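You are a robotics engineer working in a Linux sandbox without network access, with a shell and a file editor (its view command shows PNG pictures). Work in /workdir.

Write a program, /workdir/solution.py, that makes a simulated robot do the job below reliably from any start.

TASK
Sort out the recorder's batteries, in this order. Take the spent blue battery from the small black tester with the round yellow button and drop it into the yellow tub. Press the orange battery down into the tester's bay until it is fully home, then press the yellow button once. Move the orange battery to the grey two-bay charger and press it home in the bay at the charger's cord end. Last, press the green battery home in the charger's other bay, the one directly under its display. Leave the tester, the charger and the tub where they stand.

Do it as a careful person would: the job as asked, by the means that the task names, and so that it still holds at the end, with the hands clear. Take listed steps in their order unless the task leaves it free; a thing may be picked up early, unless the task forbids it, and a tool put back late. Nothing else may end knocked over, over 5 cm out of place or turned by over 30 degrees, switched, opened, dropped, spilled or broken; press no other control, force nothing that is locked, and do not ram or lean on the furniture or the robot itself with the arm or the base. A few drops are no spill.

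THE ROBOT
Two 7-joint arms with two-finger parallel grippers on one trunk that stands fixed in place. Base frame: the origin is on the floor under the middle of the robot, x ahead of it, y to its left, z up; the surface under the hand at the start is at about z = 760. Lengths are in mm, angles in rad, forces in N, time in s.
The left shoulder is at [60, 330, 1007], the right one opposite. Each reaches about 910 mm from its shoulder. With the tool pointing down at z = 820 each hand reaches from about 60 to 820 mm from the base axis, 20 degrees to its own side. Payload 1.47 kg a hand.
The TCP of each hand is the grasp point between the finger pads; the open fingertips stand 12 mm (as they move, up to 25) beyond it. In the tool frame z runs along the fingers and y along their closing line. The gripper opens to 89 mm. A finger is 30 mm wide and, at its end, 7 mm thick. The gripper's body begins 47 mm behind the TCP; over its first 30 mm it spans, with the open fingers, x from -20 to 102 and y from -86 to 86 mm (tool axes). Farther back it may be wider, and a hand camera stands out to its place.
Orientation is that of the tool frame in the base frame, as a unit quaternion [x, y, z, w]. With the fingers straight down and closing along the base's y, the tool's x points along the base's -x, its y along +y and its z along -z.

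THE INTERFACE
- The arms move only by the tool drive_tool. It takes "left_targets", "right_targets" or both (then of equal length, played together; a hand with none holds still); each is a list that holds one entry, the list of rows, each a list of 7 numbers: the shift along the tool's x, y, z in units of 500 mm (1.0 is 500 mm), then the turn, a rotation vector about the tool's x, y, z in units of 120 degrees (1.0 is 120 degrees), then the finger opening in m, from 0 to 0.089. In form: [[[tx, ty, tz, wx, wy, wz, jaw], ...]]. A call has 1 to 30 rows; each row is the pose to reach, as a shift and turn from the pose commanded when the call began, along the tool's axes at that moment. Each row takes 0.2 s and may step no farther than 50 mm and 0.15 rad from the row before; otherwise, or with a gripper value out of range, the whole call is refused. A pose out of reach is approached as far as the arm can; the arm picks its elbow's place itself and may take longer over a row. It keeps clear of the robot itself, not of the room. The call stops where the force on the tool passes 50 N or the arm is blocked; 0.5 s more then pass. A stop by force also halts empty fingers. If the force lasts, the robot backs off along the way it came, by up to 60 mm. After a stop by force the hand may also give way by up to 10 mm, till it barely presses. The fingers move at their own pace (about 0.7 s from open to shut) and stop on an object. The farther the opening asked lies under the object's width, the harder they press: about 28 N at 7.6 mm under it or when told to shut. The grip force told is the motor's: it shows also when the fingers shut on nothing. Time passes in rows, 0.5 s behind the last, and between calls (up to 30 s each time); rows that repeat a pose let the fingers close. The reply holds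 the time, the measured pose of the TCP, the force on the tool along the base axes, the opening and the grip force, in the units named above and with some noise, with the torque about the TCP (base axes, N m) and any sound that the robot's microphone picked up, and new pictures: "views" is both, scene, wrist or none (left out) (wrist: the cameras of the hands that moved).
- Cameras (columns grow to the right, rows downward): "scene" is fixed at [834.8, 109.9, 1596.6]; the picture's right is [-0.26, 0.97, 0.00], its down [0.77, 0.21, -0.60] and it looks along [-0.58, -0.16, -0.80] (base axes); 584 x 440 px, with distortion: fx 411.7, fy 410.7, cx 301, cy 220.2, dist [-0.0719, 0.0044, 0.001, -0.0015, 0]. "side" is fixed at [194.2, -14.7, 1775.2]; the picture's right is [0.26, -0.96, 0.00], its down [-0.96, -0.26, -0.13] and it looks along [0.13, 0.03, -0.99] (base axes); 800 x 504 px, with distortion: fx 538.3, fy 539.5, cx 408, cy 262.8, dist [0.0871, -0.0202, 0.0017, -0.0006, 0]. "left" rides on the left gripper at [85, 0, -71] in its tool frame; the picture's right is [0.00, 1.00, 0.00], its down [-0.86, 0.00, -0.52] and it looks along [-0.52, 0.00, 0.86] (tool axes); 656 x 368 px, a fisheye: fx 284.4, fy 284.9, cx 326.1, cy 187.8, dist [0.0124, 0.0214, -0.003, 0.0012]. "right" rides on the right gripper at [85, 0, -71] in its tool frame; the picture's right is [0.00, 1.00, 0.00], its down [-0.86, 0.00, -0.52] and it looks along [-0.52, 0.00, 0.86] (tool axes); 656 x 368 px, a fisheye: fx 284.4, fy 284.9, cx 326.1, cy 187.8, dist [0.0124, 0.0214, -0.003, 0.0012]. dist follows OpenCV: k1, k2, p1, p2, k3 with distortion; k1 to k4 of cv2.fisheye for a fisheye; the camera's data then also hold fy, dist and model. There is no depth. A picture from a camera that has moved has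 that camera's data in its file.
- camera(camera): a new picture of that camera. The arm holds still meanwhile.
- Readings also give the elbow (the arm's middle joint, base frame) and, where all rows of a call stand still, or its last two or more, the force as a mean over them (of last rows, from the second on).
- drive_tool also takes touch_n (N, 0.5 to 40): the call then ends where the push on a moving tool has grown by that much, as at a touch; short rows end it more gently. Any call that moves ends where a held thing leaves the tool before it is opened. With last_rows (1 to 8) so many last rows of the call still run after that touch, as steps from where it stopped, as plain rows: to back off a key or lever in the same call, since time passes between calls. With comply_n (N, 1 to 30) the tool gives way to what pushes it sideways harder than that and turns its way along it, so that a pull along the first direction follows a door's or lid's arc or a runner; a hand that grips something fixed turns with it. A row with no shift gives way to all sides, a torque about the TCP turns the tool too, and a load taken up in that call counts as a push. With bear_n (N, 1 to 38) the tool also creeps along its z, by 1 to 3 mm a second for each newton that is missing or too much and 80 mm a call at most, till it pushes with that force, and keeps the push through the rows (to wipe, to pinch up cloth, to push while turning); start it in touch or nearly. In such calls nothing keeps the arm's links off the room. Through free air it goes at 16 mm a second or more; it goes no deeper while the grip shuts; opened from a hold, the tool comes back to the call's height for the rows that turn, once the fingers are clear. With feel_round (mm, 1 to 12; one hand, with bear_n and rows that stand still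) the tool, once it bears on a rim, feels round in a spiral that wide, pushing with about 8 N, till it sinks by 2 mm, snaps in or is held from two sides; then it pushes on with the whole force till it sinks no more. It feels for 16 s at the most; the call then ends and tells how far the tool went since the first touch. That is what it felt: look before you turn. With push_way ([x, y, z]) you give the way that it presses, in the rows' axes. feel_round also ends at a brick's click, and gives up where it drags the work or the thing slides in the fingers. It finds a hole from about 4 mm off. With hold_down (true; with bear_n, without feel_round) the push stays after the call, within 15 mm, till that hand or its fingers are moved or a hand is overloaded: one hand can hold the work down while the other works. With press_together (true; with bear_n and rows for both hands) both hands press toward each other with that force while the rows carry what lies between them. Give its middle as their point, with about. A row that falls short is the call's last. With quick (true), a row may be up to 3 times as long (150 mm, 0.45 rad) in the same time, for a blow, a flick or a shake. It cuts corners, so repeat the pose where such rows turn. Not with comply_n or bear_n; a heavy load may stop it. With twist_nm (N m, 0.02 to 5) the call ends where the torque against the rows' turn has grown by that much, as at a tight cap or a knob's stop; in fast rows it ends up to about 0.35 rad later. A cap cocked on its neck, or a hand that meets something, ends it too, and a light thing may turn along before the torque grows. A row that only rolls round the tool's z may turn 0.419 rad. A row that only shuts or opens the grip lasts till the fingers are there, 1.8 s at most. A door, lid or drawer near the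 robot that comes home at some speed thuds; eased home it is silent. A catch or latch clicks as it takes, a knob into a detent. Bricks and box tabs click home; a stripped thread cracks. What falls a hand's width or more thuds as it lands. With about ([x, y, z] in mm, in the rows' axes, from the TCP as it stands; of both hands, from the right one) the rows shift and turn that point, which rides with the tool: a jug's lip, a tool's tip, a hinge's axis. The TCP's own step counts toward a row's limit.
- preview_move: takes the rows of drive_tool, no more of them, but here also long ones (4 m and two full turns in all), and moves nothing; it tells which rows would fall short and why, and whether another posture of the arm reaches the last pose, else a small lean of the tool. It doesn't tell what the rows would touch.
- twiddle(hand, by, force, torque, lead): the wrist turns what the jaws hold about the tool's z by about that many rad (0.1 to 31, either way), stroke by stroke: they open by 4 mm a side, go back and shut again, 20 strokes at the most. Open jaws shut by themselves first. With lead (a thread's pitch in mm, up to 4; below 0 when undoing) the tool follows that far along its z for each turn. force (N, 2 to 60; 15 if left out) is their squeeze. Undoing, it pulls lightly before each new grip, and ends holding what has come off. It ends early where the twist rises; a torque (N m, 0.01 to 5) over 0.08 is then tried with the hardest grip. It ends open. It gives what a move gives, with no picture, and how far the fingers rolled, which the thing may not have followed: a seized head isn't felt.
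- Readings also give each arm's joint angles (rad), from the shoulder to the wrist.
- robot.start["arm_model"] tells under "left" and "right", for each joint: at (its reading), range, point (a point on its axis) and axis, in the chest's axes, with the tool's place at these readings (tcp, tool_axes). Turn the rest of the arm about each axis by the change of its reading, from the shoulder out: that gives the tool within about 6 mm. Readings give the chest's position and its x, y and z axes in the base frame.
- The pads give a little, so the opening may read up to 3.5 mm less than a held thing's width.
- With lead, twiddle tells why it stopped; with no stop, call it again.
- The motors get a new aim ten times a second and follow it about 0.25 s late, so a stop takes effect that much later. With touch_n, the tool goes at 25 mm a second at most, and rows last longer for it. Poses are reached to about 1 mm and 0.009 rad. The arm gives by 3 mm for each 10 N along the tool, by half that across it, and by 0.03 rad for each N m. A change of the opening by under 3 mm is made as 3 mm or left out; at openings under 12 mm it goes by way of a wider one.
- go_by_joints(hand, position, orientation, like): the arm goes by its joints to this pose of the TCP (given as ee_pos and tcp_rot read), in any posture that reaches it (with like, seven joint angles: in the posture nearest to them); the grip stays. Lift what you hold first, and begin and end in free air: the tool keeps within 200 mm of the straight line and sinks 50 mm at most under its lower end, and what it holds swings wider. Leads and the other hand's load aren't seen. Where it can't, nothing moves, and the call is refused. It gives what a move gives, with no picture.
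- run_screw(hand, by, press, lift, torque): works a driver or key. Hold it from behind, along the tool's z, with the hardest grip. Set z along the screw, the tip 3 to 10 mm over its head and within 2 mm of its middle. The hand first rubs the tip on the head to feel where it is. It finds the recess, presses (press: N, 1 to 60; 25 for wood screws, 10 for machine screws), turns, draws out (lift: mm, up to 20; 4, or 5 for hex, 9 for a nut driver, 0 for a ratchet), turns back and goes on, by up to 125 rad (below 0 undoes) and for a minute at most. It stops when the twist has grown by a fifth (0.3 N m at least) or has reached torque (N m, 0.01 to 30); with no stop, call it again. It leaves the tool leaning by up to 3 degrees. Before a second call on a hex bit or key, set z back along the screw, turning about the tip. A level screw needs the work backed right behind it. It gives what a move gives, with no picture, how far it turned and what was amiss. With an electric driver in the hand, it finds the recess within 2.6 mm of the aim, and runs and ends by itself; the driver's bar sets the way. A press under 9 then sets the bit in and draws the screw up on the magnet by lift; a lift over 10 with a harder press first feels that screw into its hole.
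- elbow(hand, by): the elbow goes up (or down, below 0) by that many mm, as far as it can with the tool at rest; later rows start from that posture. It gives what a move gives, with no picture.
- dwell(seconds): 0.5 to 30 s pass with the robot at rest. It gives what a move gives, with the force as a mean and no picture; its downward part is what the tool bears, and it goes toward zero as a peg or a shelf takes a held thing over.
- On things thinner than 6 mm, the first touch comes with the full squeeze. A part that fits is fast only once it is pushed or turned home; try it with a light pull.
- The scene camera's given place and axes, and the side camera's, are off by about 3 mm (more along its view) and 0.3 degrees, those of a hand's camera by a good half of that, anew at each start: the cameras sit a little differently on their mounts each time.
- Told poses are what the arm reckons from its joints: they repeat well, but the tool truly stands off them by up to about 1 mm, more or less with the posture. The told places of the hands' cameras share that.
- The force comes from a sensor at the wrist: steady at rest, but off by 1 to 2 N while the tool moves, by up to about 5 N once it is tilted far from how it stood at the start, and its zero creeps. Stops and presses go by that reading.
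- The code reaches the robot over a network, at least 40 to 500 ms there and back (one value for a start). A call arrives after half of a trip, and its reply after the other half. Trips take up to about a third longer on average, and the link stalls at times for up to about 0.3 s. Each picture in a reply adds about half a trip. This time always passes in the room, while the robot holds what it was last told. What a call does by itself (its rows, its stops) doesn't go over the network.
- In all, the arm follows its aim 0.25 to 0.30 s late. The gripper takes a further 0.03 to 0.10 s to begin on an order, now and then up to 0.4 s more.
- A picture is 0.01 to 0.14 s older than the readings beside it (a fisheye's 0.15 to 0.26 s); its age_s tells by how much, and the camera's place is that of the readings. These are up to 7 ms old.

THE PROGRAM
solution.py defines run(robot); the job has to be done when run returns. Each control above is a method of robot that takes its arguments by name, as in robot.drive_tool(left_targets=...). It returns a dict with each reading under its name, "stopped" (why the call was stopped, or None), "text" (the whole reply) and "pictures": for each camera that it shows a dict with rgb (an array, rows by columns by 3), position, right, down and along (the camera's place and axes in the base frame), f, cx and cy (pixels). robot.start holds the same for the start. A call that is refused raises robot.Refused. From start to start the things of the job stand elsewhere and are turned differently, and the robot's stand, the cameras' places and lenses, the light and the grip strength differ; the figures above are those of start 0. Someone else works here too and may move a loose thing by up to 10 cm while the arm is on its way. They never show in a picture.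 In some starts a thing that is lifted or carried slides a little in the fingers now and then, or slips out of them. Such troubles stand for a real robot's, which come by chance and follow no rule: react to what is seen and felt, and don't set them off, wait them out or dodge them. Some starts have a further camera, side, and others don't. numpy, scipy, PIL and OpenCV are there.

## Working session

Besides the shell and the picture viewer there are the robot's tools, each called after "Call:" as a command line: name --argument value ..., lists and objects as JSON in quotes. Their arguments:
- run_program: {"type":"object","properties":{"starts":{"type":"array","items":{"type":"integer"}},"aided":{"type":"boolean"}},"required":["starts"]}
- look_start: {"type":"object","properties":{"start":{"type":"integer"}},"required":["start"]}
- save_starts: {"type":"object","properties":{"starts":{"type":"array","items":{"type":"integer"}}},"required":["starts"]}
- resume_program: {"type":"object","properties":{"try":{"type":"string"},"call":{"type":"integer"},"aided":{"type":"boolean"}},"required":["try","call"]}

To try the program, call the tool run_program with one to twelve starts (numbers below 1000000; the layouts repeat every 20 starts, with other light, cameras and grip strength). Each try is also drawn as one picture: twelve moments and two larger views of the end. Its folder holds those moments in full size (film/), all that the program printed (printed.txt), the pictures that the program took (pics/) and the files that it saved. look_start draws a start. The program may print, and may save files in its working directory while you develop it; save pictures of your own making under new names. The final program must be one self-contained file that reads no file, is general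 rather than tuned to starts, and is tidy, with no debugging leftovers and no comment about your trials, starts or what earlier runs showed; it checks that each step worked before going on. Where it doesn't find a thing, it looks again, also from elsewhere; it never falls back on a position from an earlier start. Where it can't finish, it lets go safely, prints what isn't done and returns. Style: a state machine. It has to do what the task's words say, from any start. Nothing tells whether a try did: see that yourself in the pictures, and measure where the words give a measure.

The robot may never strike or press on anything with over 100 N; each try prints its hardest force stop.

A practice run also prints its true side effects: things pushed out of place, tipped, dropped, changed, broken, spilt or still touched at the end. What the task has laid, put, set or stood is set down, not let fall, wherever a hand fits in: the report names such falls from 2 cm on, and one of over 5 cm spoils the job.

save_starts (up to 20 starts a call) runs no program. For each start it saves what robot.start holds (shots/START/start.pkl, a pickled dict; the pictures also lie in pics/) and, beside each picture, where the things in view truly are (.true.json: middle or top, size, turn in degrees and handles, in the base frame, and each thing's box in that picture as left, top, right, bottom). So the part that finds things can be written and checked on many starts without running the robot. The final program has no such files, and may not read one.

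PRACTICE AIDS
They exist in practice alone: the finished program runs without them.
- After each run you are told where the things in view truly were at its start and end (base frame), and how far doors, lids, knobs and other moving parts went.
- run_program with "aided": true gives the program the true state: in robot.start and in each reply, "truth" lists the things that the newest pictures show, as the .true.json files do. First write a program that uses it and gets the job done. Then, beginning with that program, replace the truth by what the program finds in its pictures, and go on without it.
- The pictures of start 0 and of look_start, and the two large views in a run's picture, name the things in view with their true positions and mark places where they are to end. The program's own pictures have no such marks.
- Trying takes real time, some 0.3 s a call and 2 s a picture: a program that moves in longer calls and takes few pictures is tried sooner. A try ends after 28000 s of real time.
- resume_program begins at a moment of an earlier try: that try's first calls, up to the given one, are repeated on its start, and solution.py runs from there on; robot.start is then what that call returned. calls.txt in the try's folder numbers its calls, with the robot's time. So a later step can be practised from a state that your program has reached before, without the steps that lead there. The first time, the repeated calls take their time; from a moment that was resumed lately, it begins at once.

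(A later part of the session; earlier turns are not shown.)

```bash
cd /workdir && cat runs/012_start3/printed.txt
```

```text
cal [-0.55  1.11  0.5 ] [ 0.72  0.56 -0.26  1.45 -0.09  1.26  2.1 ] [ 0.72  0.57 -0.26  1.46 -0.09  1.26  2.1 ]
cal [ 1.15 -0.31 -0.2 ] [-0.01  0.29  0.17  1.89  0.25  0.94 -1.56] [-0.01  0.29  0.17  1.89  0.25  0.95 -1.56]
cal [-0.11  0.3   0.7 ] [ 0.29  0.04  0.12  2.25 -0.17  0.63  0.54] [ 0.29  0.05  0.12  2.25 -0.18  0.62  0.55]
cal [-0.1 -0.5  0.4] [ 0.26  0.32  0.12  1.9  -0.06  0.93  0.4 ] [ 0.25  0.32  0.12  1.89 -0.05  0.93  0.39]
right cal [-0.52  0.61  0.   -0.   -0.  ] [-0.31 -1.06 -1.42 -0.01  0.    0.  ] 0.75 0.22382261697173422
    [ 0.05  0.06 -0.   -0.    0.  ]
    [-0.03  0.11 -0.    0.    0.  ]
    [ 0.25 -0.73 -0.   -0.    0.  ]
    [-0.34 -0.04 -0.    0.    0.  ]
from (0, 30, 0) arrive [-0.3 -0.3  0. ] settled [-0.3  0.2  0. ] dev [ 0.08 -0.14 -0.16] 1.00 hd -0.34 lean 0.00 roll 0.34
   again arrive [ 0.  -0.8  0. ] settled [ 0.9 -0.6 -0.3] dev [-0.25 -0.15 -0.03] 1.00 hd 0.23 lean -0.11 roll -0.23
   down arrive [-0.3  0.6  0.1] settled [-0.4  0.6  0.1] dev [-0.09 -0.27 -0.08] 1.00 hd -0.34 lean 0.00 roll 0.34
from (0, -30, 0) arrive [ 0.8 -1.2  0.6] settled [ 0.7 -1.   0.7] dev [ 0.02 -0.22 -0.07] 1.00 hd 0.00 lean 0.11 roll -0.23
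   again arrive [-0.1  0.8 -0.1] settled [-0.1  0.7 -0.2] dev [-0.08 -0.14 -0.15] 1.00 hd 0.00 lean 0.11 roll -0.23
   down arrive [-0.4  0.2  0.3] settled [-0.3  0.2  0.5] dev [-0.04 -0.16 -0.05] 1.00 hd 0.00 lean -0.34 roll 0.46
from (30, 0, 0) arrive [-0.6 -0.1  0.4] settled [-0.1 -0.3  0.4] dev [-0.23 -0.13 -0.22] 1.00 hd 0.23 lean 0.11 roll 0.34
   again arrive [0.  0.4 0.1] settled [-0.1  0.4  0.1] dev [-0.02 -0.36 -0.02] 1.00 hd 0.23 lean 0.00 roll -0.23
   down arrive [ 0.2 -0.1 -0.1] settled [ 0.1 -0.3 -0.2] dev [-0.05 -0.4   0.09] 1.00 hd -0.34 lean -0.00 roll -0.23
from (-30, 0, 0) arrive [0.4 0.  0. ] settled [ 0.1 -0.4 -0.2] dev [-0.02 -0.31 -0.13] 1.00 hd -0.11 lean -0.00 roll -0.23
   again arrive [-0.3  1.1 -0.2] settled [-0.2  0.  -0.3] dev [-0.04 -0.39 -0.07] 1.00 hd 0.23 lean -0.00 roll 0.11
   down arrive [0.1 0.4 0. ] settled [0.1 0.4 0.2] dev [-0.17 -0.26 -0.15] 1.00 hd 0.23 lean -0.00 roll 0.11
dy 0.5 [ 0.1 -0.1  0.1] [ 0.1 -0.1  0.2]
dy 1 [ 0.  -0.4  0.1] [-0.2 -0.2  0. ]
dy 1.5 [-0.3 -0.4  0. ] [-0.4 -0.2  0.1]
dy 1 [0.4 0.8 0.1] [0.5 0.7 0.2]
dy 0.5 [ 0.  -0.2 -0.9] [-0.1 -0.1 -0.9]
dy 0 [ 0.2 -0.6  0.3] [ 0.1 -0.5  0.2]
dy -0.5 [0.1 0.  0.2] [0.1 0.  0.2]
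Traceback (most recent call last):
  File "solution.py", line 600, in run
    H.move(st); V.append(H.look()); print('cal',H.position-st.position,H.joints,H.linkage.solve(st,H.joints))
    ~~~~~~^^^^
  File "solution.py", line 572, in move
    self.follow(self.line(goal, step))
    ~~~~~~~~~~~^^^^^^^^^^^^^^^^^^^^^^^
  File "solution.py", line 568, in follow
    raise Trouble(f'the {self.side} arm fell short')
<run_path>.Trouble: the left arm fell short
```

```bash
cd /workdir; ls; ls src dev; wc -l src/*; cat src/a_head.py src/b_vision.py
```

```text
dev
pics
runs
shots
solution.py
src
start0
summ.py
v
dev:
ds.py
e1.py
e2.py
e3.py
e4.py
e5.py
e6.py
e7.py
e8.py
kin.py
lib0.py
lib1.py
mont.py
t2.py
t_cell.py
t_fit.py
t_marg.py
t_search.py
t_tub.py
vis0.py

src:
a_head.py
b_vision.py
c_things.py
d_hand.py
   15 src/a_head.py
  263 src/b_vision.py
  157 src/c_things.py
  150 src/d_hand.py
  585 total
"""Sort out the recorder's batteries: spent cell to the tub, test one cell, charge two.

Lengths are in mm, angles in rad, forces in N, all in the base frame unless told otherwise.
A thing's pose is [x, y, z, yaw, pitch]; its own axes are u (toward the plus end of a
cell or bay), v (to the left of u) and w (up).
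"""
from collections import namedtuple

import cv2
import numpy as np
from scipy.ndimage import gaussian_filter1d, grey_opening
from scipy.spatial.transform import Rotation

TABLE = 760.0
UP = np.array([0.0, 0.0, 1.0])


# ---------------------------------------------------------------- geometry

def wrap(angle):
    return (angle + np.pi) % (2 * np.pi) - np.pi


def unit(vector):
    return vector / np.linalg.norm(vector, axis=-1, keepdims=True)


def axes_of(pose):
    return Rotation.from_euler('ZY', [pose[3], -pose[4]]).as_matrix()


def placed(pose, local):
    return pose[:3] + np.asarray(local, float) @ axes_of(pose).T


def patch(u0, u1, v0, v1, pitch=3.0):
    """Points that cover a rectangle of a thing's top face."""
    us = np.linspace(u0, u1, int((u1 - u0) / pitch) + 1)
    vs = np.linspace(v0, v1, int((v1 - v0) / pitch) + 1)
    return np.array([(u, v, 0.0) for u in us for v in vs])


# ---------------------------------------------------------------- pictures

class View:
    """A picture and its camera. `mount` is the camera's error on its mount: shift, turn."""

    def __init__(self, picture, mount=None):
        self.rgb = np.asarray(picture['rgb'], np.float32)
        self.position = np.array(picture['position'], float)
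        axes = np.array([picture['right'], picture['down'], picture['along']], float)
        self.axes = Rotation.from_matrix(axes).as_matrix()
        self.focal = np.array([picture['f'], picture.get('fy', picture['f'])])
        self.centre = np.array([picture['cx'], picture['cy']])
        self.dist = np.r_[picture.get('dist', []), np.zeros(5)]
        self.fisheye = picture.get('model') == 'fisheye'
        self.mount = np.zeros(6) if mount is None else mount

    def project(self, points, mount=None):
        mount = self.mount if mount is None else mount
        local = (points - self.position) @ self.axes.T - mount[:3]
        x, y, z = np.moveaxis(local @ Rotation.from_rotvec(mount[3:]).as_matrix(), -1, 0)
        k, radius = self.dist, np.maximum(np.hypot(x, y), 1e-9)
        angle = np.arctan2(radius, z)
        if self.fisheye:
            a2 = angle ** 2
            scale = angle * (1 + a2 * (k[0] + a2 * (k[1] + a2 * (k[2] + a2 * k[3])))) / radius
            x, y = x * scale, y * scale
        else:
            x, y = x / np.maximum(z, 1.0), y / np.maximum(z, 1.0)
            r2 = x * x + y * y
            scale = 1 + r2 * (k[0] + r2 * (k[1] + r2 * k[4]))
            x, y = (x * scale + 2 * k[2] * x * y + k[3] * (r2 + 2 * x * x),
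                    y * scale + 2 * k[3] * x * y + k[2] * (r2 + 2 * y * y))
        pixels = np.stack([x, y], -1) * self.focal + self.centre
        pixels[angle > (1.1 if self.fisheye else 0.85)] = -100.0
        return pixels

    def sample(self, points, image=None):
        """The colours at these points; NaN where they lie outside the picture."""
        image = self.rgb if image is None else image
        pixels = self.project(points).astype(np.float32).reshape(-1, points.shape[-2], 2)
        values = cv2.remap(image, pixels, None, cv2.INTER_LINEAR,
                           borderMode=cv2.BORDER_CONSTANT, borderValue=(np.nan,) * 4)
        return values.reshape(points.shape[:-1] + image.shape[2:])

    def grain(self, point):
        """The width of a pixel at this point."""
        return np.linalg.norm(point - self.position) / self.focal[0]


# ---------------------------------------------------------------- fitting outlines

Edges = namedtuple('Edges', 'middle along across')


def box_edges(u0, u1, v0, v1, bright=True, w=0.0):
    """Short pieces of a rectangle's outline; `across` points from bright to dark."""
    sign, pieces = (1.0 if bright else -1.0), []
    for low, high, sides, axis in ((u0, u1, (v0, v1), 0), (v0, v1, (u0, u1), 1)):
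        count = max(1, round((high - low - 4) / 8))
        half = (high - low - 4) / count / 2
        for side, outward in zip(sides, (-1.0, 1.0)):
            for at in low + 2 + half * (2 * np.arange(count) + 1):
                piece = np.zeros((3, 3))
                piece[0, [axis, 1 - axis, 2]] = at, side, w
                piece[1, axis], piece[2, 1 - axis] = half, outward * sign
                pieces.append(piece)
    return pieces


def disc_edges(u, v, radius, w, count):
    """Short pieces of a bright disc's outline."""
    angles = np.arange(count) * 2 * np.pi / count
    return [np.array([(u + radius * c, v + radius * s, w), (-1.5 * s, 1.5 * c, 0), (c, s, 0)])
            for c, s in zip(np.cos(angles), np.sin(angles))]


def profiles(view, edges, offsets):
    """The mean colour of each edge piece when it is shifted across by these offsets."""
    spread = np.linspace(-1, 1, 9)[None, :, None, None] * edges.along[:, None, None]
    shift = offsets[None, None, :, None] * edges.across[:, None, None]
    return view.sample(edges.middle[:, None, None] + spread + shift).mean(1)


def slopes(view, edges, offsets, streak=0.0):
    """How fast the colour changes across each edge piece, leaving out bright streaks."""
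    step = offsets[1] - offsets[0]
    colours = profiles(view, edges, offsets)
    colours = np.minimum(colours, grey_opening(colours, (1, int(streak / step) | 1, 1)))
    blur = 0.7 * view.grain(edges.middle[0]) / step
    return gaussian_filter1d(colours, blur, axis=1, order=1, mode='nearest') / step


def peaks(response, offsets, least):
    """Where each row peaks, and whether that peak is strong and lies inside the row."""
    whole = np.isfinite(response).all(1)
    response = np.nan_to_num(response)
    rows, best = np.arange(len(response)), response.argmax(1)
    inner = np.clip(best, 1, len(offsets) - 2)
    left, top, right = (response[rows, inner + k] for k in (-1, 0, 1))
    shift = 0.5 * (left - right) / np.minimum(left - 2 * top + right, -1e-9)
    good = whole & (best == inner) & (top > least)
    return offsets[inner] + np.where(good, shift, 0.0) * (offsets[1] - offsets[0]), good


Fit = namedtuple('Fit', 'pose mount support scatter')


def fit(thing, views, pose, spread, reaches=(3.0, 1.5), mount_spread=None):
    """Fit a thing's outline to its edges in the views, starting from `pose`.

    `spread` tells how far each number of the pose may stray. With `mount_spread` the views
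    are of one camera, whose mount is found too. `support` is the share of the outline
    that is seen where it belongs in the poorest view; `scatter` is the misfit in pixels.
    """
    free_mount = mount_spread is not None
    prior = np.r_[pose, np.zeros(6)] if free_mount else np.array(pose, float)
    scale = np.r_[spread, mount_spread] if free_mount else np.array(spread, float)
    state = np.r_[pose, views[0].mount] if free_mount else prior.copy()
    nudge = np.r_[0.01, 0.01, 0.01, 1e-4, 1e-4, 0.01, 0.01, 0.01, 1e-4, 1e-4, 1e-4][:len(state)]
    for reach in reaches:
        marks, goods = [], []
        for view in views:
            if free_mount:
                view.mount = state[5:].copy()
            edges = thing.edges(state[:5], view)
            shift, good = thing.measure(view, edges, max(reach, 2 * view.grain(state[:3])))
            seen = edges.middle + shift[:, None] * edges.across
            way = view.project(seen + edges.along) - view.project(seen - edges.along) + 1e-9
            local = (edges.middle - state[:3]) @ axes_of(state)
            marks.append((view, local, view.project(seen), unit(way[:, ::-1] * [1, -1])))
            goods.append(good)
        good = np.concatenate(goods)

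        def misfit(trial):
            mount = trial[5:] if free_mount else None
            return np.concatenate([((view.project(placed(trial, local), mount) - pixels)
                                    * normals).sum(1) for view, local, pixels, normals in marks])

        for tolerance in (3.0, 1.5, 0.8, 0.5, 0.5):
            error = misfit(state)
            change = np.stack([misfit(state + step) - error for step in np.diag(nudge)], 1) / nudge
            weight = good / (1 + (error / tolerance) ** 2) ** 2 / 0.3 ** 2
            normal = change.T @ (weight[:, None] * change) + np.diag(scale ** -2.0)
            state = state - np.linalg.solve(
                normal, change.T @ (weight * error) + (state - prior) / scale ** 2)
    error = np.abs(misfit(state))
    close = (good & (error < 0.9)).reshape(len(views), -1)
    scatter = float(np.median(error[good])) if good.any() else np.inf
    return Fit(state[:5], state[5:], close.mean(1).min(), scatter)


# ---------------------------------------------------------------- searching pictures

Sighting = namedtuple('Sighting', 'pose score support')
WHITE = np.array([0.13, 0.2])


def tone(colour):
    """Red against green and yellow against blue, of a logarithmic colour."""
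    red, green, blue = np.moveaxis(colour, -1, 0)
    return np.stack([red - green, (red + green) / 2 - blue], -1)


def second_least(values):
    return np.sort(values, axis=0)[1]


def grade(margins):
    """One score for several margins, each of which is 1 when it is plainly met."""
    margins = np.nan_to_num(np.array(margins), nan=-1.0)
    return np.minimum(margins.min(0), 1.0) + 0.1 * np.minimum(margins, 4.0).mean(0)


def pale_spots(plan):
    """Where a plan shows a small, pale, nearly white patch."""
    pale = np.nan_to_num(plan[..., 2], nan=3.0)
    spot = cv2.GaussianBlur(pale, (0, 0), 2) - cv2.GaussianBlur(pale, (0, 0), 14)
    return ((spot > 0.22) & (spot > 0.6 * cv2.dilate(spot, np.ones((7, 7))))
            & (np.linalg.norm(tone(plan) - WHITE, axis=2) < 0.65))


def search(thing, view, z, centre, half):
    """The likeliest poses of a thing at height z, within a square round `centre`."""
    step, half = 1.5, half + 70
    span = np.arange(-half, half + step, step)
    corner = np.asarray(centre[:2]) - half
    xs, ys = np.meshgrid(centre[0] + span, centre[1] + span, indexing='ij')
    plan = np.log(view.sample(np.stack([xs, ys, np.full_like(xs, z)], -1)) + 8)
    steep = np.hypot(xs - view.position[0], ys - view.position[1]) < 1.2 * (view.position[2] - z)
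    seeds = corner + 2 * step * np.argwhere((thing.seeds(plan) & steep)[::2, ::2])[:30000]
    if not len(seeds):
        return []
    points = np.vstack(thing.parts)[:, :2] - thing.anchor
    share = np.repeat(np.eye(len(thing.parts), dtype=np.float32),
                      [len(part) for part in thing.parts], 1)
    share /= share.sum(1, keepdims=True)

    def turned(offsets, yaw):
        return offsets @ np.array([[np.cos(yaw), np.sin(yaw)], [-np.sin(yaw), np.cos(yaw)]])

    def best_yaw(anchors, yaws):
        scores = []
        for yaw in yaws:
            at = (anchors - corner + turned(points, yaw)[:, None]) / step
            colours = cv2.remap(plan, at[..., ::-1].astype(np.float32), None, cv2.INTER_LINEAR,
                                borderMode=cv2.BORDER_REPLICATE)
            scores.append(thing.score(np.tensordot(share, colours, 1)))
        return np.max(scores, 0), yaws[np.argmax(scores, 0)]

    scores, yaws = best_yaw(seeds, np.radians(np.arange(0, thing.symmetry, 10)))
    near, found = np.mgrid[-2:2.1:1, -2:2.1:1].reshape(2, -1).T, []
    while len(found) < 6 and scores.max() > 0.1:
        top = scores.argmax()
        fine, fine_yaws = best_yaw(seeds[top] + near, yaws[top] + np.radians(np.arange(-8, 9, 2)))
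        k = fine.argmax()
        middle = seeds[top] + near[k] - turned(np.array(thing.anchor), fine_yaws[k])
        found.append(np.r_[middle, z, wrap(fine_yaws[k]), 0.0])
        scores[np.linalg.norm(seeds - seeds[top], axis=1) < 15] = -1.0
    return found


def likeness(thing, view, pose):
    """How well the picture's colours agree with a thing at this pose; from 1 on, fully."""
    seeming = pose - thing.parallax(pose, view)
    colours = [np.log(view.sample(placed(seeming, part)[None])[0] + 8).mean(0)
               for part in thing.parts]
    return thing.score(np.array(colours)[:, None])[0]


def sightings(thing, view, z, centre, half):
    """The searched poses with their outlines fitted, the best first."""
    found = []
    for pose in search(thing, view, z, centre, half):
        fitted = fit(thing, [view], pose + thing.parallax(pose, view), thing.spread, (4, 2.5, 1.5))
        found.append(Sighting(fitted.pose, likeness(thing, view, fitted.pose), fitted.support))
    return sorted(found, key=lambda seen: -seen.score * seen.support)
```

```bash
cd /workdir; cat src/c_things.py src/d_hand.py
```

```text
# ---------------------------------------------------------------- the things of the job

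class Thing:
    """What the search and the fit need to know of a thing.

    `parts` are patches whose colours `score` judges; `anchor` lies on one of the `seeds`.
    `outline` holds the edge pieces that `measure` looks for.
    """
    symmetry, anchor = 360, (0.0, 0.0)

    def seeds(self, plan):
        return pale_spots(plan)

    def parallax(self, pose, view):
        return np.zeros(5)

    def edges(self, pose, view):
        middle, along, across = np.moveaxis(np.array(self.outline), 1, 0)
        turn = axes_of(pose).T
        return Edges(placed(pose, middle), along @ turn, across @ turn)


class Tub(Thing):
    """A round yellow tub. Its pose is that of its rim."""
    name, height, radius, symmetry = 'tub', 85.0, 50.5, 10
    spread = (8, 8, 1.0, 1e-4, 1e-4)
    outline = disc_edges(0, 0, radius, 0, 24)
    parts = [piece[:1] for ring in (25, 44, 55) for piece in disc_edges(0, 0, ring, 0, 24)]

    @staticmethod
    def yellow(colours):
        return np.clip((tone(colours) @ [-2.2, 1.0] - 0.3) / 0.3, 0, 1)

    def seeds(self, plan):
        return cv2.blur(np.nan_to_num(self.yellow(plan)), (41, 41)) > 0.7

    def score(self, colours):
        yellow = np.nan_to_num(self.yellow(colours), nan=0.3)
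        return 1.6 * (yellow[:48].mean(0) - 0.6 * yellow[48:].mean(0) - 0.25)

    def measure(self, view, edges, reach):
        offsets = np.arange(-1.5 * reach, 1.5 * reach + 0.01, 0.25)
        return peaks(-slopes(view, edges, offsets) @ [0.0, 1.0, -1.0], offsets, 4.0)


class Device(Thing):
    """A flat box with a pale display and battery bays. Its pose is that of its top face."""
    spread = (5, 5, 1.0, 0.15, 1e-4)

    def measure(self, view, edges, reach):
        offsets = np.arange(-reach, reach + 0.01, 0.15)
        return peaks(-slopes(view, edges, offsets)[..., :2].mean(2), offsets, 2.0)


class Tester(Device):
    name, height, half = 'tester', 20.8, (36.0, 37.5)
    bays = {'bay': (0.0, 21.2)}
    display, key, anchor = (-30.4, 6.1, -17.45, -1.05), (21.0, -9.25), (-12.0, -9.0)
    outline = box_edges(*display) + disc_edges(*key, 7.6, 1.0, 4)
    parts = [patch(-28, -14, -15, -3, 4), patch(-10, 4, -15, -3, 4), patch(17, 25, -13, -5, 4),
             patch(-28, -4, 3, 9, 6), patch(4, 28, 3, 9, 6), patch(-28, -4, -22, -22, 6),
             patch(4, 28, -22, -22, 6), patch(9.7, 9.7, -15, -3, 4)]

    def score(self, colours):
        light = colours[..., 1]
        screen, key, case = light[:2].min(0), colours[2], light[3:].max(0)
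        yellow = tone(key - colours[:2].mean(0))
        return grade([(screen - case) / 0.5, (key[:, 1] - case) / 0.4,
                      (yellow[:, 1] - 2 * np.abs(yellow[:, 0] - 0.3)) / 0.5,
                      (0.45 - np.linalg.norm(tone(colours[3:].mean(0)) - WHITE, axis=1)) / 0.2,
                      (0.55 - np.linalg.norm(tone(colours[:2].mean(0)) - WHITE, axis=1)) / 0.2])


class Charger(Device):
    name, height, half = 'charger', 27.0, (37.5, 52.5)
    bays = {'cord bay': (0.0, 27.8), 'display bay': (0.0, 5.75)}
    display, anchor = (-20.1, 20.1, -32.3, -14.1), (0.0, -23.0)
    outline = box_edges(*display) + [piece for _, v in bays.values()
                                     for piece in box_edges(-25.6, 25.6, v - 7.7, v + 7.7, False)]
    parts = [patch(-18, -2, -30, -16, 4), patch(2, 18, -30, -16, 4),
             patch(-29, -24, -30, -16, 5), patch(24, 29, -30, -16, 5),
             patch(-24, 24, -38, -38, 6), patch(-24, 24, -8, -8, 6),
             patch(-24, 24, 16.8, 16.8, 6), patch(-28, 28, 42, 42, 7),
             patch(-22, 14, 1, 11, 5), patch(-22, 14, 23, 33, 5)]

    def score(self, colours):
        light = colours[..., 1]
        case, rib = colours[2:8], colours[6]
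        grey = np.linalg.norm(tone(case) - WHITE, axis=2)
        bays = np.linalg.norm(colours[8:] - rib, axis=2)
        return grade([(light[:2].min(0) - light[2:6].max(0)) / 0.25,
                      (0.4 - np.sort(grey, axis=0)[-2]) / 0.2, (0.6 - grey.max(0)) / 0.2,
                      (0.9 - np.ptp(light[2:8], axis=0)) / 0.4, bays.min(0) / 0.25,
                      (1.25 - light[:2].mean(0) + light[2:6].mean(0)) / 0.3])


class Cell(Thing):
    """An AA cell: a coloured sleeve with a white cap at its plus end."""
    length, radius, height = 50.3, 7.15, 7.2
    slices, cap_from, cap_to, anchor = (-19.0, -8.0, 3.0, 10.0, 19.5), 15.4, 23.7, (19.5, 0.0)
    spread = (5, 5, 4, 0.15, 1e-4)
    stretches = ((-22, -11), (-10, 1), (2, 12), (17.5, 21.5))
    parts = ([patch(*stretch, -4.5, 4.5, 3) for stretch in stretches]
             + [patch(*stretch, v, v, 3) for stretch in stretches for v in (-11.5, 11.5)]
             + [patch(29, 29, -5, 5), patch(-29.5, -29.5, -5, 5)])

    def __init__(self, name, hue):
        self.name = name
        self.hue = np.array([np.cos(np.radians(hue)), np.sin(np.radians(hue))])

    def parallax(self, pose, view):
        """How far the cell truly lies along its axis from where its top side makes it seem."""
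        u, sight = axes_of(pose)[:, 0], view.position - pose[:3]
        return np.r_[u * 0.85 * self.radius * (sight @ u) / np.linalg.norm(np.cross(u, sight)), 0, 0]

    def score(self, colours):
        sleeve, cap = colours[:3], colours[3]
        tint = tone(sleeve - cap)
        pure = tint @ self.hue - 2.5 * np.abs(tint @ [-self.hue[1], self.hue[0]])
        shine = (sleeve.mean(0) - cap).max(1)
        rise = sleeve[[0, 0, 1, 1, 2, 2, 0]] - colours[[4, 5, 6, 7, 8, 9, 13]]
        flanks = np.maximum(rise.max(2), tone(rise) @ self.hue)
        return grade([pure.min(0) / 0.25,
                      ((tone(sleeve) - WHITE) @ self.hue).min(0) / 0.2,
                      (shine + 0.75) / 0.3, (0.4 - shine) / 0.25,
                      (0.55 - np.linalg.norm(tone(cap) - WHITE, axis=1)) / 0.25,
                      second_least(cap[:, 2] - colours[10:13, :, 2]) / 0.5,
                      second_least(flanks[:6]) / 0.4, flanks[6] / 0.35,
                      (0.7 - np.ptp(sleeve.max(2), axis=0)) / 0.4])

    def edges(self, pose, view):
        """First slices of the axis, each with a flank to either side; then the cross edges."""
        u = axes_of(pose)[:, 0]
        side = unit(np.cross(u, view.position - pose[:3]))
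        front = np.cross(side, u)
        pieces = [(at * u, 4 * u, side) for at in self.slices]
        for at, way in ((self.cap_from, -u), (self.cap_to, u), (-self.length / 2, -u)):
            pieces += [(at * u + self.radius * (0.87 * front + lateral * side), 2 * side, way)
                       for lateral in (-0.5, 0.5)]
        middle, along, across = np.moveaxis(np.array(pieces), 1, 0)
        return Edges(pose[:3] + middle, along, across)

    def measure(self, view, edges, reach):
        count, step = len(self.slices), self.radius / 40
        inner = int(reach / step)
        offsets = step * np.arange(-inner - 40, inner + 41)
        slope = slopes(view, edges, offsets, streak=3.5)
        strength = np.linalg.norm(slope, axis=2) + 1e-6
        flanks = 2 / (1 / strength[:count, :-80] + 1 / strength[:count, 80:])
        cap = -slope[count:-2, 40:-40, 0 if self.name == 'blue' else 2]
        return peaks(np.vstack([flanks, cap, strength[-2:, 40:-40]]), offsets[40:-40], 3.0)


TESTER, CHARGER, TUB = Tester(), Charger(), Tub()
BLUE, ORANGE, GREEN = Cell('blue', -119), Cell('orange', 60), Cell('green', 176)


# ---------------------------------------------------------------- the hands

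class Trouble(Exception):
    """A step did not work."""


class Slipped(Trouble):
    """The held cell has left the fingers."""


class Stance(namedtuple('Stance', 'position heading lean')):
    """A pose of the tool, fingers down. Its camera side faces `heading`, raised by `lean`."""

    @property
    def axes(self):
        return Rotation.from_euler('ZXY', [self.heading, np.pi, self.lean]).as_matrix()

    def shifted(self, shift):
        return self._replace(position=self.position + shift)

    def at_height(self, z):
        return self._replace(position=np.r_[self.position[:2], z])


def fingertip(opening):
    """How far the fingertips stand beyond the TCP; they swing on an arc."""
    return np.sqrt(55.0 ** 2 - (opening / 2 - 8.94) ** 2) - 30.04


class Linkage:
    """An arm's kinematics, to tell beforehand what it reaches and how its wrist stands there."""

    def __init__(self, start, side):
        model = start['arm_model'][side]
        chest, origin = np.array(start['chest axes']), np.array(start['chest position'])
        self.rest, self.limits = np.array(model['at']), np.array(model['range'])
        self.points = np.array(model['point']) @ chest + origin
        self.pivots = unit(np.array(model['axis']) @ chest)
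        self.tcp = np.array(model['tcp']) @ chest + origin
        self.tool = Rotation.from_matrix((np.array(model['tool_axes']) @ chest).T).as_matrix()

    def forward(self, joints):
        turn, shift, pivots, points = np.eye(3), np.zeros(3), [], []
        steps = Rotation.from_rotvec(self.pivots * (joints - self.rest)[:, None]).as_matrix()
        for pivot, point, step in zip(self.pivots, self.points, steps):
            pivots.append(turn @ pivot)
            points.append(turn @ point + shift)
            shift, turn = shift + turn @ (point - step @ point), turn @ step
        tcp, pivots = turn @ self.tcp + shift, np.array(pivots)
        return tcp, turn @ self.tool, np.vstack([np.cross(pivots, tcp - points).T / 300, pivots.T])

    def solve(self, stance, joints):
        """Joint angles for a stance with the upper arm rolled as it is, or None."""
        joints, roll, axes = np.array(joints), joints[2], stance.axes
        for _ in range(60):
            tcp, tool, jacobian = self.forward(joints)
            error = np.r_[(stance.position - tcp) / 300,
                          Rotation.from_matrix(axes @ tool.T).as_rotvec(), roll - joints[2]]
            if np.abs(error).max() < 2e-3:
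                joints[6] = wrap(joints[6])
                inside = (joints > self.limits[:, 0]) & (joints < self.limits[:, 1])
                return joints if inside[:6].all() else None
            jacobian = np.vstack([jacobian, np.eye(7)[2]])
            step = np.linalg.solve(jacobian.T @ jacobian + 1e-4 * np.eye(7), jacobian.T @ error)
            joints += step * min(1.0, 0.4 / np.abs(step).max())
        return None


class Hand:
    """One arm with its gripper and camera. Every move starts from the measured pose."""

    def __init__(self, robot, side):
        self.robot, self.side = robot, side
        self.linkage = Linkage(robot.start, side)
        self.shoulder = self.linkage.points[0]
        self.mount, self.calibrated, self.holding = np.zeros(6), False, False
        self.read(robot.start)
        self.jaw = min(self.width, 89.0)

    def read(self, reply):
        self.reply = reply
        self.position = np.array(reply[f'{self.side}_ee_pos'], float)
        self.axes = Rotation.from_quat(reply[f'{self.side}_tcp_rot']).as_matrix()
        self.joints = np.array(reply[f'{self.side}_joint angles'], float)
        self.width = reply[f'{self.side}_width']
        if self.holding and self.width < 8:
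            self.holding = False
            raise Slipped('the cell slipped out of the fingers')

    @property
    def stance(self):
        heading = np.arctan2(self.axes[0, 1], -self.axes[1, 1])
        return Stance(self.position, heading, np.arcsin(self.axes[2, 0]))

    def reaches(self, stance):
        joints = self.linkage.solve(stance, self.joints)
        return joints is not None and abs(joints[6]) < self.linkage.limits[6, 1] - 0.25

    def turn_to(self, stance):
        """The change of heading that leads to a stance without passing the wrist's stop."""
        turn = wrap(stance.heading - self.stance.heading)
        joints = self.linkage.solve(stance, self.joints)
        if joints is None:
            return turn
        sense = -np.sign(self.linkage.pivots[6] @ self.linkage.tool[:, 2])
        wanted = (joints[6] - self.joints[6]) * sense
        return turn + 2 * np.pi * round((wanted - turn) / (2 * np.pi))

    def line(self, goal, step):
        """Stances along the straight way to `goal`, at most `step` apart."""
        here, turn = self.stance, self.turn_to(goal)
        shift, tilt = goal.position - here.position, goal.lean - here.lean
        count = int(max(np.linalg.norm(shift) / step, np.hypot(turn, tilt) / 0.135)) + 1
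        return [Stance(here.position + shift * k, here.heading + turn * k, here.lean + tilt * k)
                for k in np.arange(1, count + 1) / count]

    def follow(self, path, **options):
        """Drive through the stances. Tells whether a touch ended the move."""
        calls = -(-len(path) // 30)
        for part in np.array_split(np.arange(len(path)), calls):
            rows = [[*self.axes.T @ (path[k].position - self.position) / 500,
                     *Rotation.from_matrix(self.axes.T @ path[k].axes).as_rotvec() * 1.5 / np.pi,
                     self.jaw / 1000] for k in part]
            targets = {f'{self.side}_targets': [np.array(rows).tolist()]}
            self.read(self.robot.drive_tool(**targets, **options))
            if self.reply['stopped']:
                if 'touch_n' in options:
                    return True
                raise Trouble(f'the {self.side} arm was stopped')
            if np.linalg.norm(path[part[-1]].position - self.position) > 10:
                raise Trouble(f'the {self.side} arm fell short')
        return False

    def move(self, goal, step=35.0):
        self.follow(self.line(goal, step))

    def feel(self, goal, step, force):
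        """Move toward `goal` until something pushes back. Tells whether it did."""
        return self.follow(self.line(goal, step), touch_n=force)

    def grip(self, jaw):
        self.jaw = jaw
        self.follow([self.stance] * 4)

    def look(self):
        """A picture from the hand's camera, taken once the arm is at rest."""
        self.read(self.robot.dwell(seconds=0.5))
        return View(self.robot.camera(camera=self.side)['pictures'][self.side], self.mount)
```

```bash
cd /workdir; cat dev/e8.py; cat dev/ds.py; cat dev/t_search.py; cat dev/vis0.py dev/mont.py
```

```text
def run(robot):
    np.set_printoptions(precision=2,suppress=True,linewidth=200)
    tr={t['name']:t for t in robot.start['truth']}
    for side,dev,b in (('right',TESTER,tr['tester bay']),('left',CHARGER,tr['front charger bay'])):
        H=Hand(robot,side); O=Hand(robot,'left' if side=='right' else 'right')
        if side=='right': O.move(Stance(np.array([330.,350,1050]),0,0))
        yaw=np.radians(b['yaw']); hd=yaw-np.pi/2
        p=np.array([*b['top'][:2],TABLE+dev.height,yaw,0]); p[:3]=placed(p,[0,-list(dev.bays.values())[-1][1],0])
        H.jaw=50
        V=[]
        for dh,lean,z in ((-1.57,.25,905),(1.57,.25,905),(0,.25,905),(0,0,880)):
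            st=Stance(np.zeros(3),hd+dh,lean); c=st.axes@[85,0,-71]
            st=Stance(np.r_[p[:2]-c[:2]*(1 if lean else .3),z],hd+dh,lean)
            H.move(st); V.append(H.look()); print('cal',H.position-st.position,H.joints,H.linkage.solve(st,H.joints))
        f=fit(dev,V,p,[10,10,.01,.2,1e-4],(6,3,1.5,1.5),[1.7]*3+[.003]*3); H.mount=f.mount
        print(side,'cal',f.pose-p,f.mount,f.support,f.scatter)
        for v in V:
            v.mount=f.mount; print('   ',fit(dev,[v],f.pose,[5,5,.01,.2,1e-4]).pose-f.pose)
        base=Stance(np.r_[b['top'][:2],845.],hd,0)
        def rep(tag,st):
            a=H.position-st.position
            v=H.look(); g=fit(dev,[v],f.pose,[5,5,.01,.2,1e-4])
            print(tag,'arrive',a,'settled',H.position-st.position,'dev',(g.pose-f.pose)[[0,1,3]]*[1,1,57.3],'%.2f'%g.support,'hd %.2f lean %.2f roll %.2f'%(57.3*wrap(H.stance.heading-st.heading),57.3*H.stance.lean,57.3*H.axes[2,1]))
        for d in ((0,30,0),(0,-30,0),(30,0,0),(-30,0,0)):
            H.move(base.shifted(np.array(d,float)+[0,0,10])); H.move(base); rep(f'from {d}',base)
            H.move(base); rep('   again',base)
            H.move(base.shifted([0,0,-8.]),2); rep('   down',base.shifted([0,0,-8.]))
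        for dy in (.5,1,1.5,1,.5,0,-.5):
            st=base.shifted([0,dy,-8.]); H.move(st); a=H.position-st.position; H.read(robot.dwell(seconds=.5)); print('dy',dy,a,H.position-st.position)
        H.move(base.at_height(930))
        H.move(Stance(np.array([330.,-350 if side=='right' else 350,1050]),0,0))
import pickle, glob, numpy as np, cv2
def runs():
    out={}
    for f in sorted(glob.glob('/workdir/runs/0[01][09]_start*/data.pkl')):
        s=int(f.split('start')[1].split('/')[0])
        d=pickle.load(open(f,'rb'))
        for e in d:
            for k in ('position','right','down','along','dist'): e['pic'][k]=np.array(e['pic'][k],float)
        out[s]=d
    return dict(sorted(out.items()))
def mont(ims,cols,out,sc=1.0,labels=None):
    L=[]
    for i,im in enumerate(ims):
        im=np.ascontiguousarray(im[:,:,::-1]) if im.ndim==3 else cv2.cvtColor(im,cv2.COLOR_GRAY2BGR)
        if sc!=1: im=cv2.resize(im,None,fx=sc,fy=sc,interpolation=cv2.INTER_CUBIC)
        if labels: cv2.putText(im,str(labels[i]),(3,14),0,0.5,(0,255,255),1)
        L.append(im)
    h=max(i.shape[0] for i in L); w=max(i.shape[1] for i in L)
    L=[cv2.copyMakeBorder(i,0,h-i.shape[0],0,w-i.shape[1],0) for i in L]
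    while len(L)%cols: L.append(L[0]*0)
    cv2.imwrite(out,np.vstack([np.hstack(L[k:k+cols]) for k in range(0,len(L),cols)]))
from ds import *
import os,sys,time,json
exec(''.join(open('../src/'+f).read() for f in ('a_head.py','b_vision.py','c_things.py')))
np.set_printoptions(precision=2,suppress=True,linewidth=200)
def cases(mode):
    if mode=='hand':
        for s,d in runs().items():
            k=d[-1]['known']; b=k['tester bay']['top']; c=k['front charger bay']['top']
            T={'tester':(b[0]+21,b[1],90),'charger':(c[0]+5.7,c[1]+.4,94),'blue':(*b[:2],90),'orange':(*k['orange']['centre'][:2],k['orange']['yaw']),'green':(*k['green']['centre'][:2],k['green']['yaw'])}
            for e in d: yield f"{s} {e['tag']} {e['side'][0]}",e['pic'],T
    else:
        for s in range(20):
            st=pickle.load(open(f'../shots/{s}/start.pkl','rb')); k={}
            for f in glob.glob(f'../shots/{s}/pics/*.true.json'):
                j=json.load(open(f)); j=j if isinstance(j,list) else j.get('things',j)
                for t in j:
                    n=t['name']
                    if n=='rechargeable battery': n+=str(t['centre'])
                    k[n]=t
            b=k['tester bay']['top']; c=k['front charger bay']['top']
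            r=sorted([t for n,t in k.items() if n.startswith('recharge')],key=lambda t:t['centre'][1])
            T={'tester':(b[0]+21,b[1],90),'charger':(c[0]+5.7,c[1]+.4,94),'blue':(*b[:2],90),'orange':(*r[0]['centre'][:2],r[0]['yaw']),'green':(*r[-1]['centre'][:2],r[-1]['yaw'])}
            for n,p in st['pictures'].items(): yield f'{s} {n}',p,T
if __name__=='__main__':
  for thing in [t for t in (TESTER,CHARGER,ORANGE,GREEN,BLUE) if t.name in sys.argv[2:]]:
    z=TABLE+thing.height+(11 if thing is BLUE else 0); tp=[];fp=[];miss=[];t0=time.time();n=0;errs=[]
    for lab,p,T in list(cases(sys.argv[1]))[::int(os.environ.get('STEP',1))]:
        v=View(p); t=T[thing.name]; n+=1
        S=sightings(thing,v,z,(520,0),400); hit=False
        for c in S:
            f=c
            rec=(c.score,f.support,lab,v,f.pose)
            if np.hypot(*(c.pose[:2]-t[:2]))<14 and abs(wrap(c.pose[3]-np.radians(t[2])))<.3:
                if not hit: tp.append(rec); errs.append((abs(np.degrees(wrap(f.pose[3]-np.radians(t[2])))),lab,f.support))
                hit=True
            elif np.hypot(*(c.pose[:2]-t[:2]))>25 or not hit: fp.append(rec)
        pose=np.array([*t[:2],z,np.radians(t[2]),0])
        if not hit and np.hypot(*(pose[:2]-v.position[:2]))<1.05*(v.position[2]-z) and np.isfinite(v.sample(placed(pose,np.vstack(thing.parts))[None])).all(): miss.append((0,0,lab,v,pose))
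    tp.sort(key=lambda r:r[0]*r[1]); fp.sort(key=lambda r:-r[0]*r[1])
    print(thing.name,'%.2fs'%((time.time()-t0)/n),'tp',len(tp),np.percentile([r[0] for r in tp],[0,5,20,50]),np.percentile([r[1] for r in tp],[0,5,20,50]),'miss',len(miss),'fp',[(round(float(r[0]),2),round(float(r[1]),2)) for r in fp[:10]])
    print('   yaw err',[(round(float(a),1),b,round(float(c),2)) for a,b,c in sorted(errs,reverse=True)[:6]])
    ims=[];labs=[]
    for kind,L in (('T',tp[:12]),('M',miss[::max(1,len(miss)//24)][:24]),('F',fp[:12])):
        for sc,su,lab,v,pose in L:
            h=60 if thing is CHARGER else 45
            g=np.stack(np.meshgrid(np.linspace(-h,h,150),np.linspace(h,-h,150),[0]),-1)[:,:,0]
            ims.append(np.nan_to_num(v.sample(placed(pose,g))).astype(np.uint8)); labs.append(f'{kind}{sc:.1f} {su:.1f} {lab}')
    mont(ims,12,f'../v/s_{thing.name}.png',1,labs)
import numpy as np, cv2, json
def load(png):
    p=json.load(open(png[:-4]+'.json')); p['rgb']=cv2.imread(png)[:,:,::-1].copy()
    for k in ('position','right','down','along','dist'): p[k]=np.array(p[k],float)
    return p
def project(p,X):
    X=np.asarray(X,float); d=X-p['position']
    x,y,z=d@p['right'],d@p['down'],d@p['along']
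    k=p['dist']
    if p['model']=='fisheye':
        r=np.hypot(x,y); t=np.arctan2(r,z); t2=t*t
        s=t*(1+t2*(k[0]+t2*(k[1]+t2*(k[2]+t2*k[3]))))/np.maximum(r,1e-9)
        u,v=x*s,y*s
    else:
        x,y=x/z,y/z; r2=x*x+y*y; g=1+r2*(k[0]+r2*(k[1]+r2*k[4]))
        u=x*g+2*k[2]*x*y+k[3]*(r2+2*x*x); v=y*g+k[2]*(r2+2*y*y)+2*k[3]*x*y
    return np.stack([p['f']*u+p['cx'],p['fy']*v+p['cy']],-1)
def ortho(p,c,yaw,z,half,res):
    # columns along direction yaw, rows along yaw-90
    a=np.radians(yaw); u=np.array([np.cos(a),np.sin(a),0]); v=np.array([np.sin(a),-np.cos(a),0])
    us=np.arange(-half[0],half[0]+1e-6,res); vs=np.arange(-half[1],half[1]+1e-6,res)
    X=np.array([c[0],c[1],z])+us[None,:,None]*u+vs[:,None,None]*v
    m=project(p,X).astype(np.float32)
    return cv2.remap(p['rgb'],m[...,0],m[...,1],cv2.INTER_CUBIC)
def grid(im,half,res,step=10):
    im=im.copy()
    for a in range(-int(half[0]//step)*step,int(half[0])+1,step):
        for b in range(-int(half[1]//step)*step,int(half[1]//step)*step+1,step):
            cv2.circle(im,(int(round((a+half[0])/res)),int(round((b+half[1])/res))),1,(0,255,255) if (a or b) else (255,0,0),-1)
    return im
import sys,cv2,numpy as np
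# usage: mont.py out cols scale [crop x0,y0,x1,y1 or -] files...
out,cols,sc,crop=sys.argv[1],int(sys.argv[2]),float(sys.argv[3]),sys.argv[4]
ims=[]
for f in sys.argv[5:]:
    im=cv2.imread(f)
    if crop!='-':
        x0,y0,x1,y1=map(int,crop.split(',')); im=im[y0:y1,x0:x1]
    im=cv2.resize(im,None,fx=sc,fy=sc,interpolation=cv2.INTER_CUBIC)
    cv2.putText(im,f.split('/')[-1][:-4],(3,14),0,0.5,(0,255,255),1)
    ims.append(im)
h=max(i.shape[0] for i in ims); w=max(i.shape[1] for i in ims)
ims=[cv2.copyMakeBorder(i,0,h-i.shape[0],0,w-i.shape[1],0) for i in ims]
while len(ims)%cols: ims.append(ims[0]*0)
cv2.imwrite(out,np.vstack([np.hstack(ims[k:k+cols]) for k in range(0,len(ims),cols)]))
```

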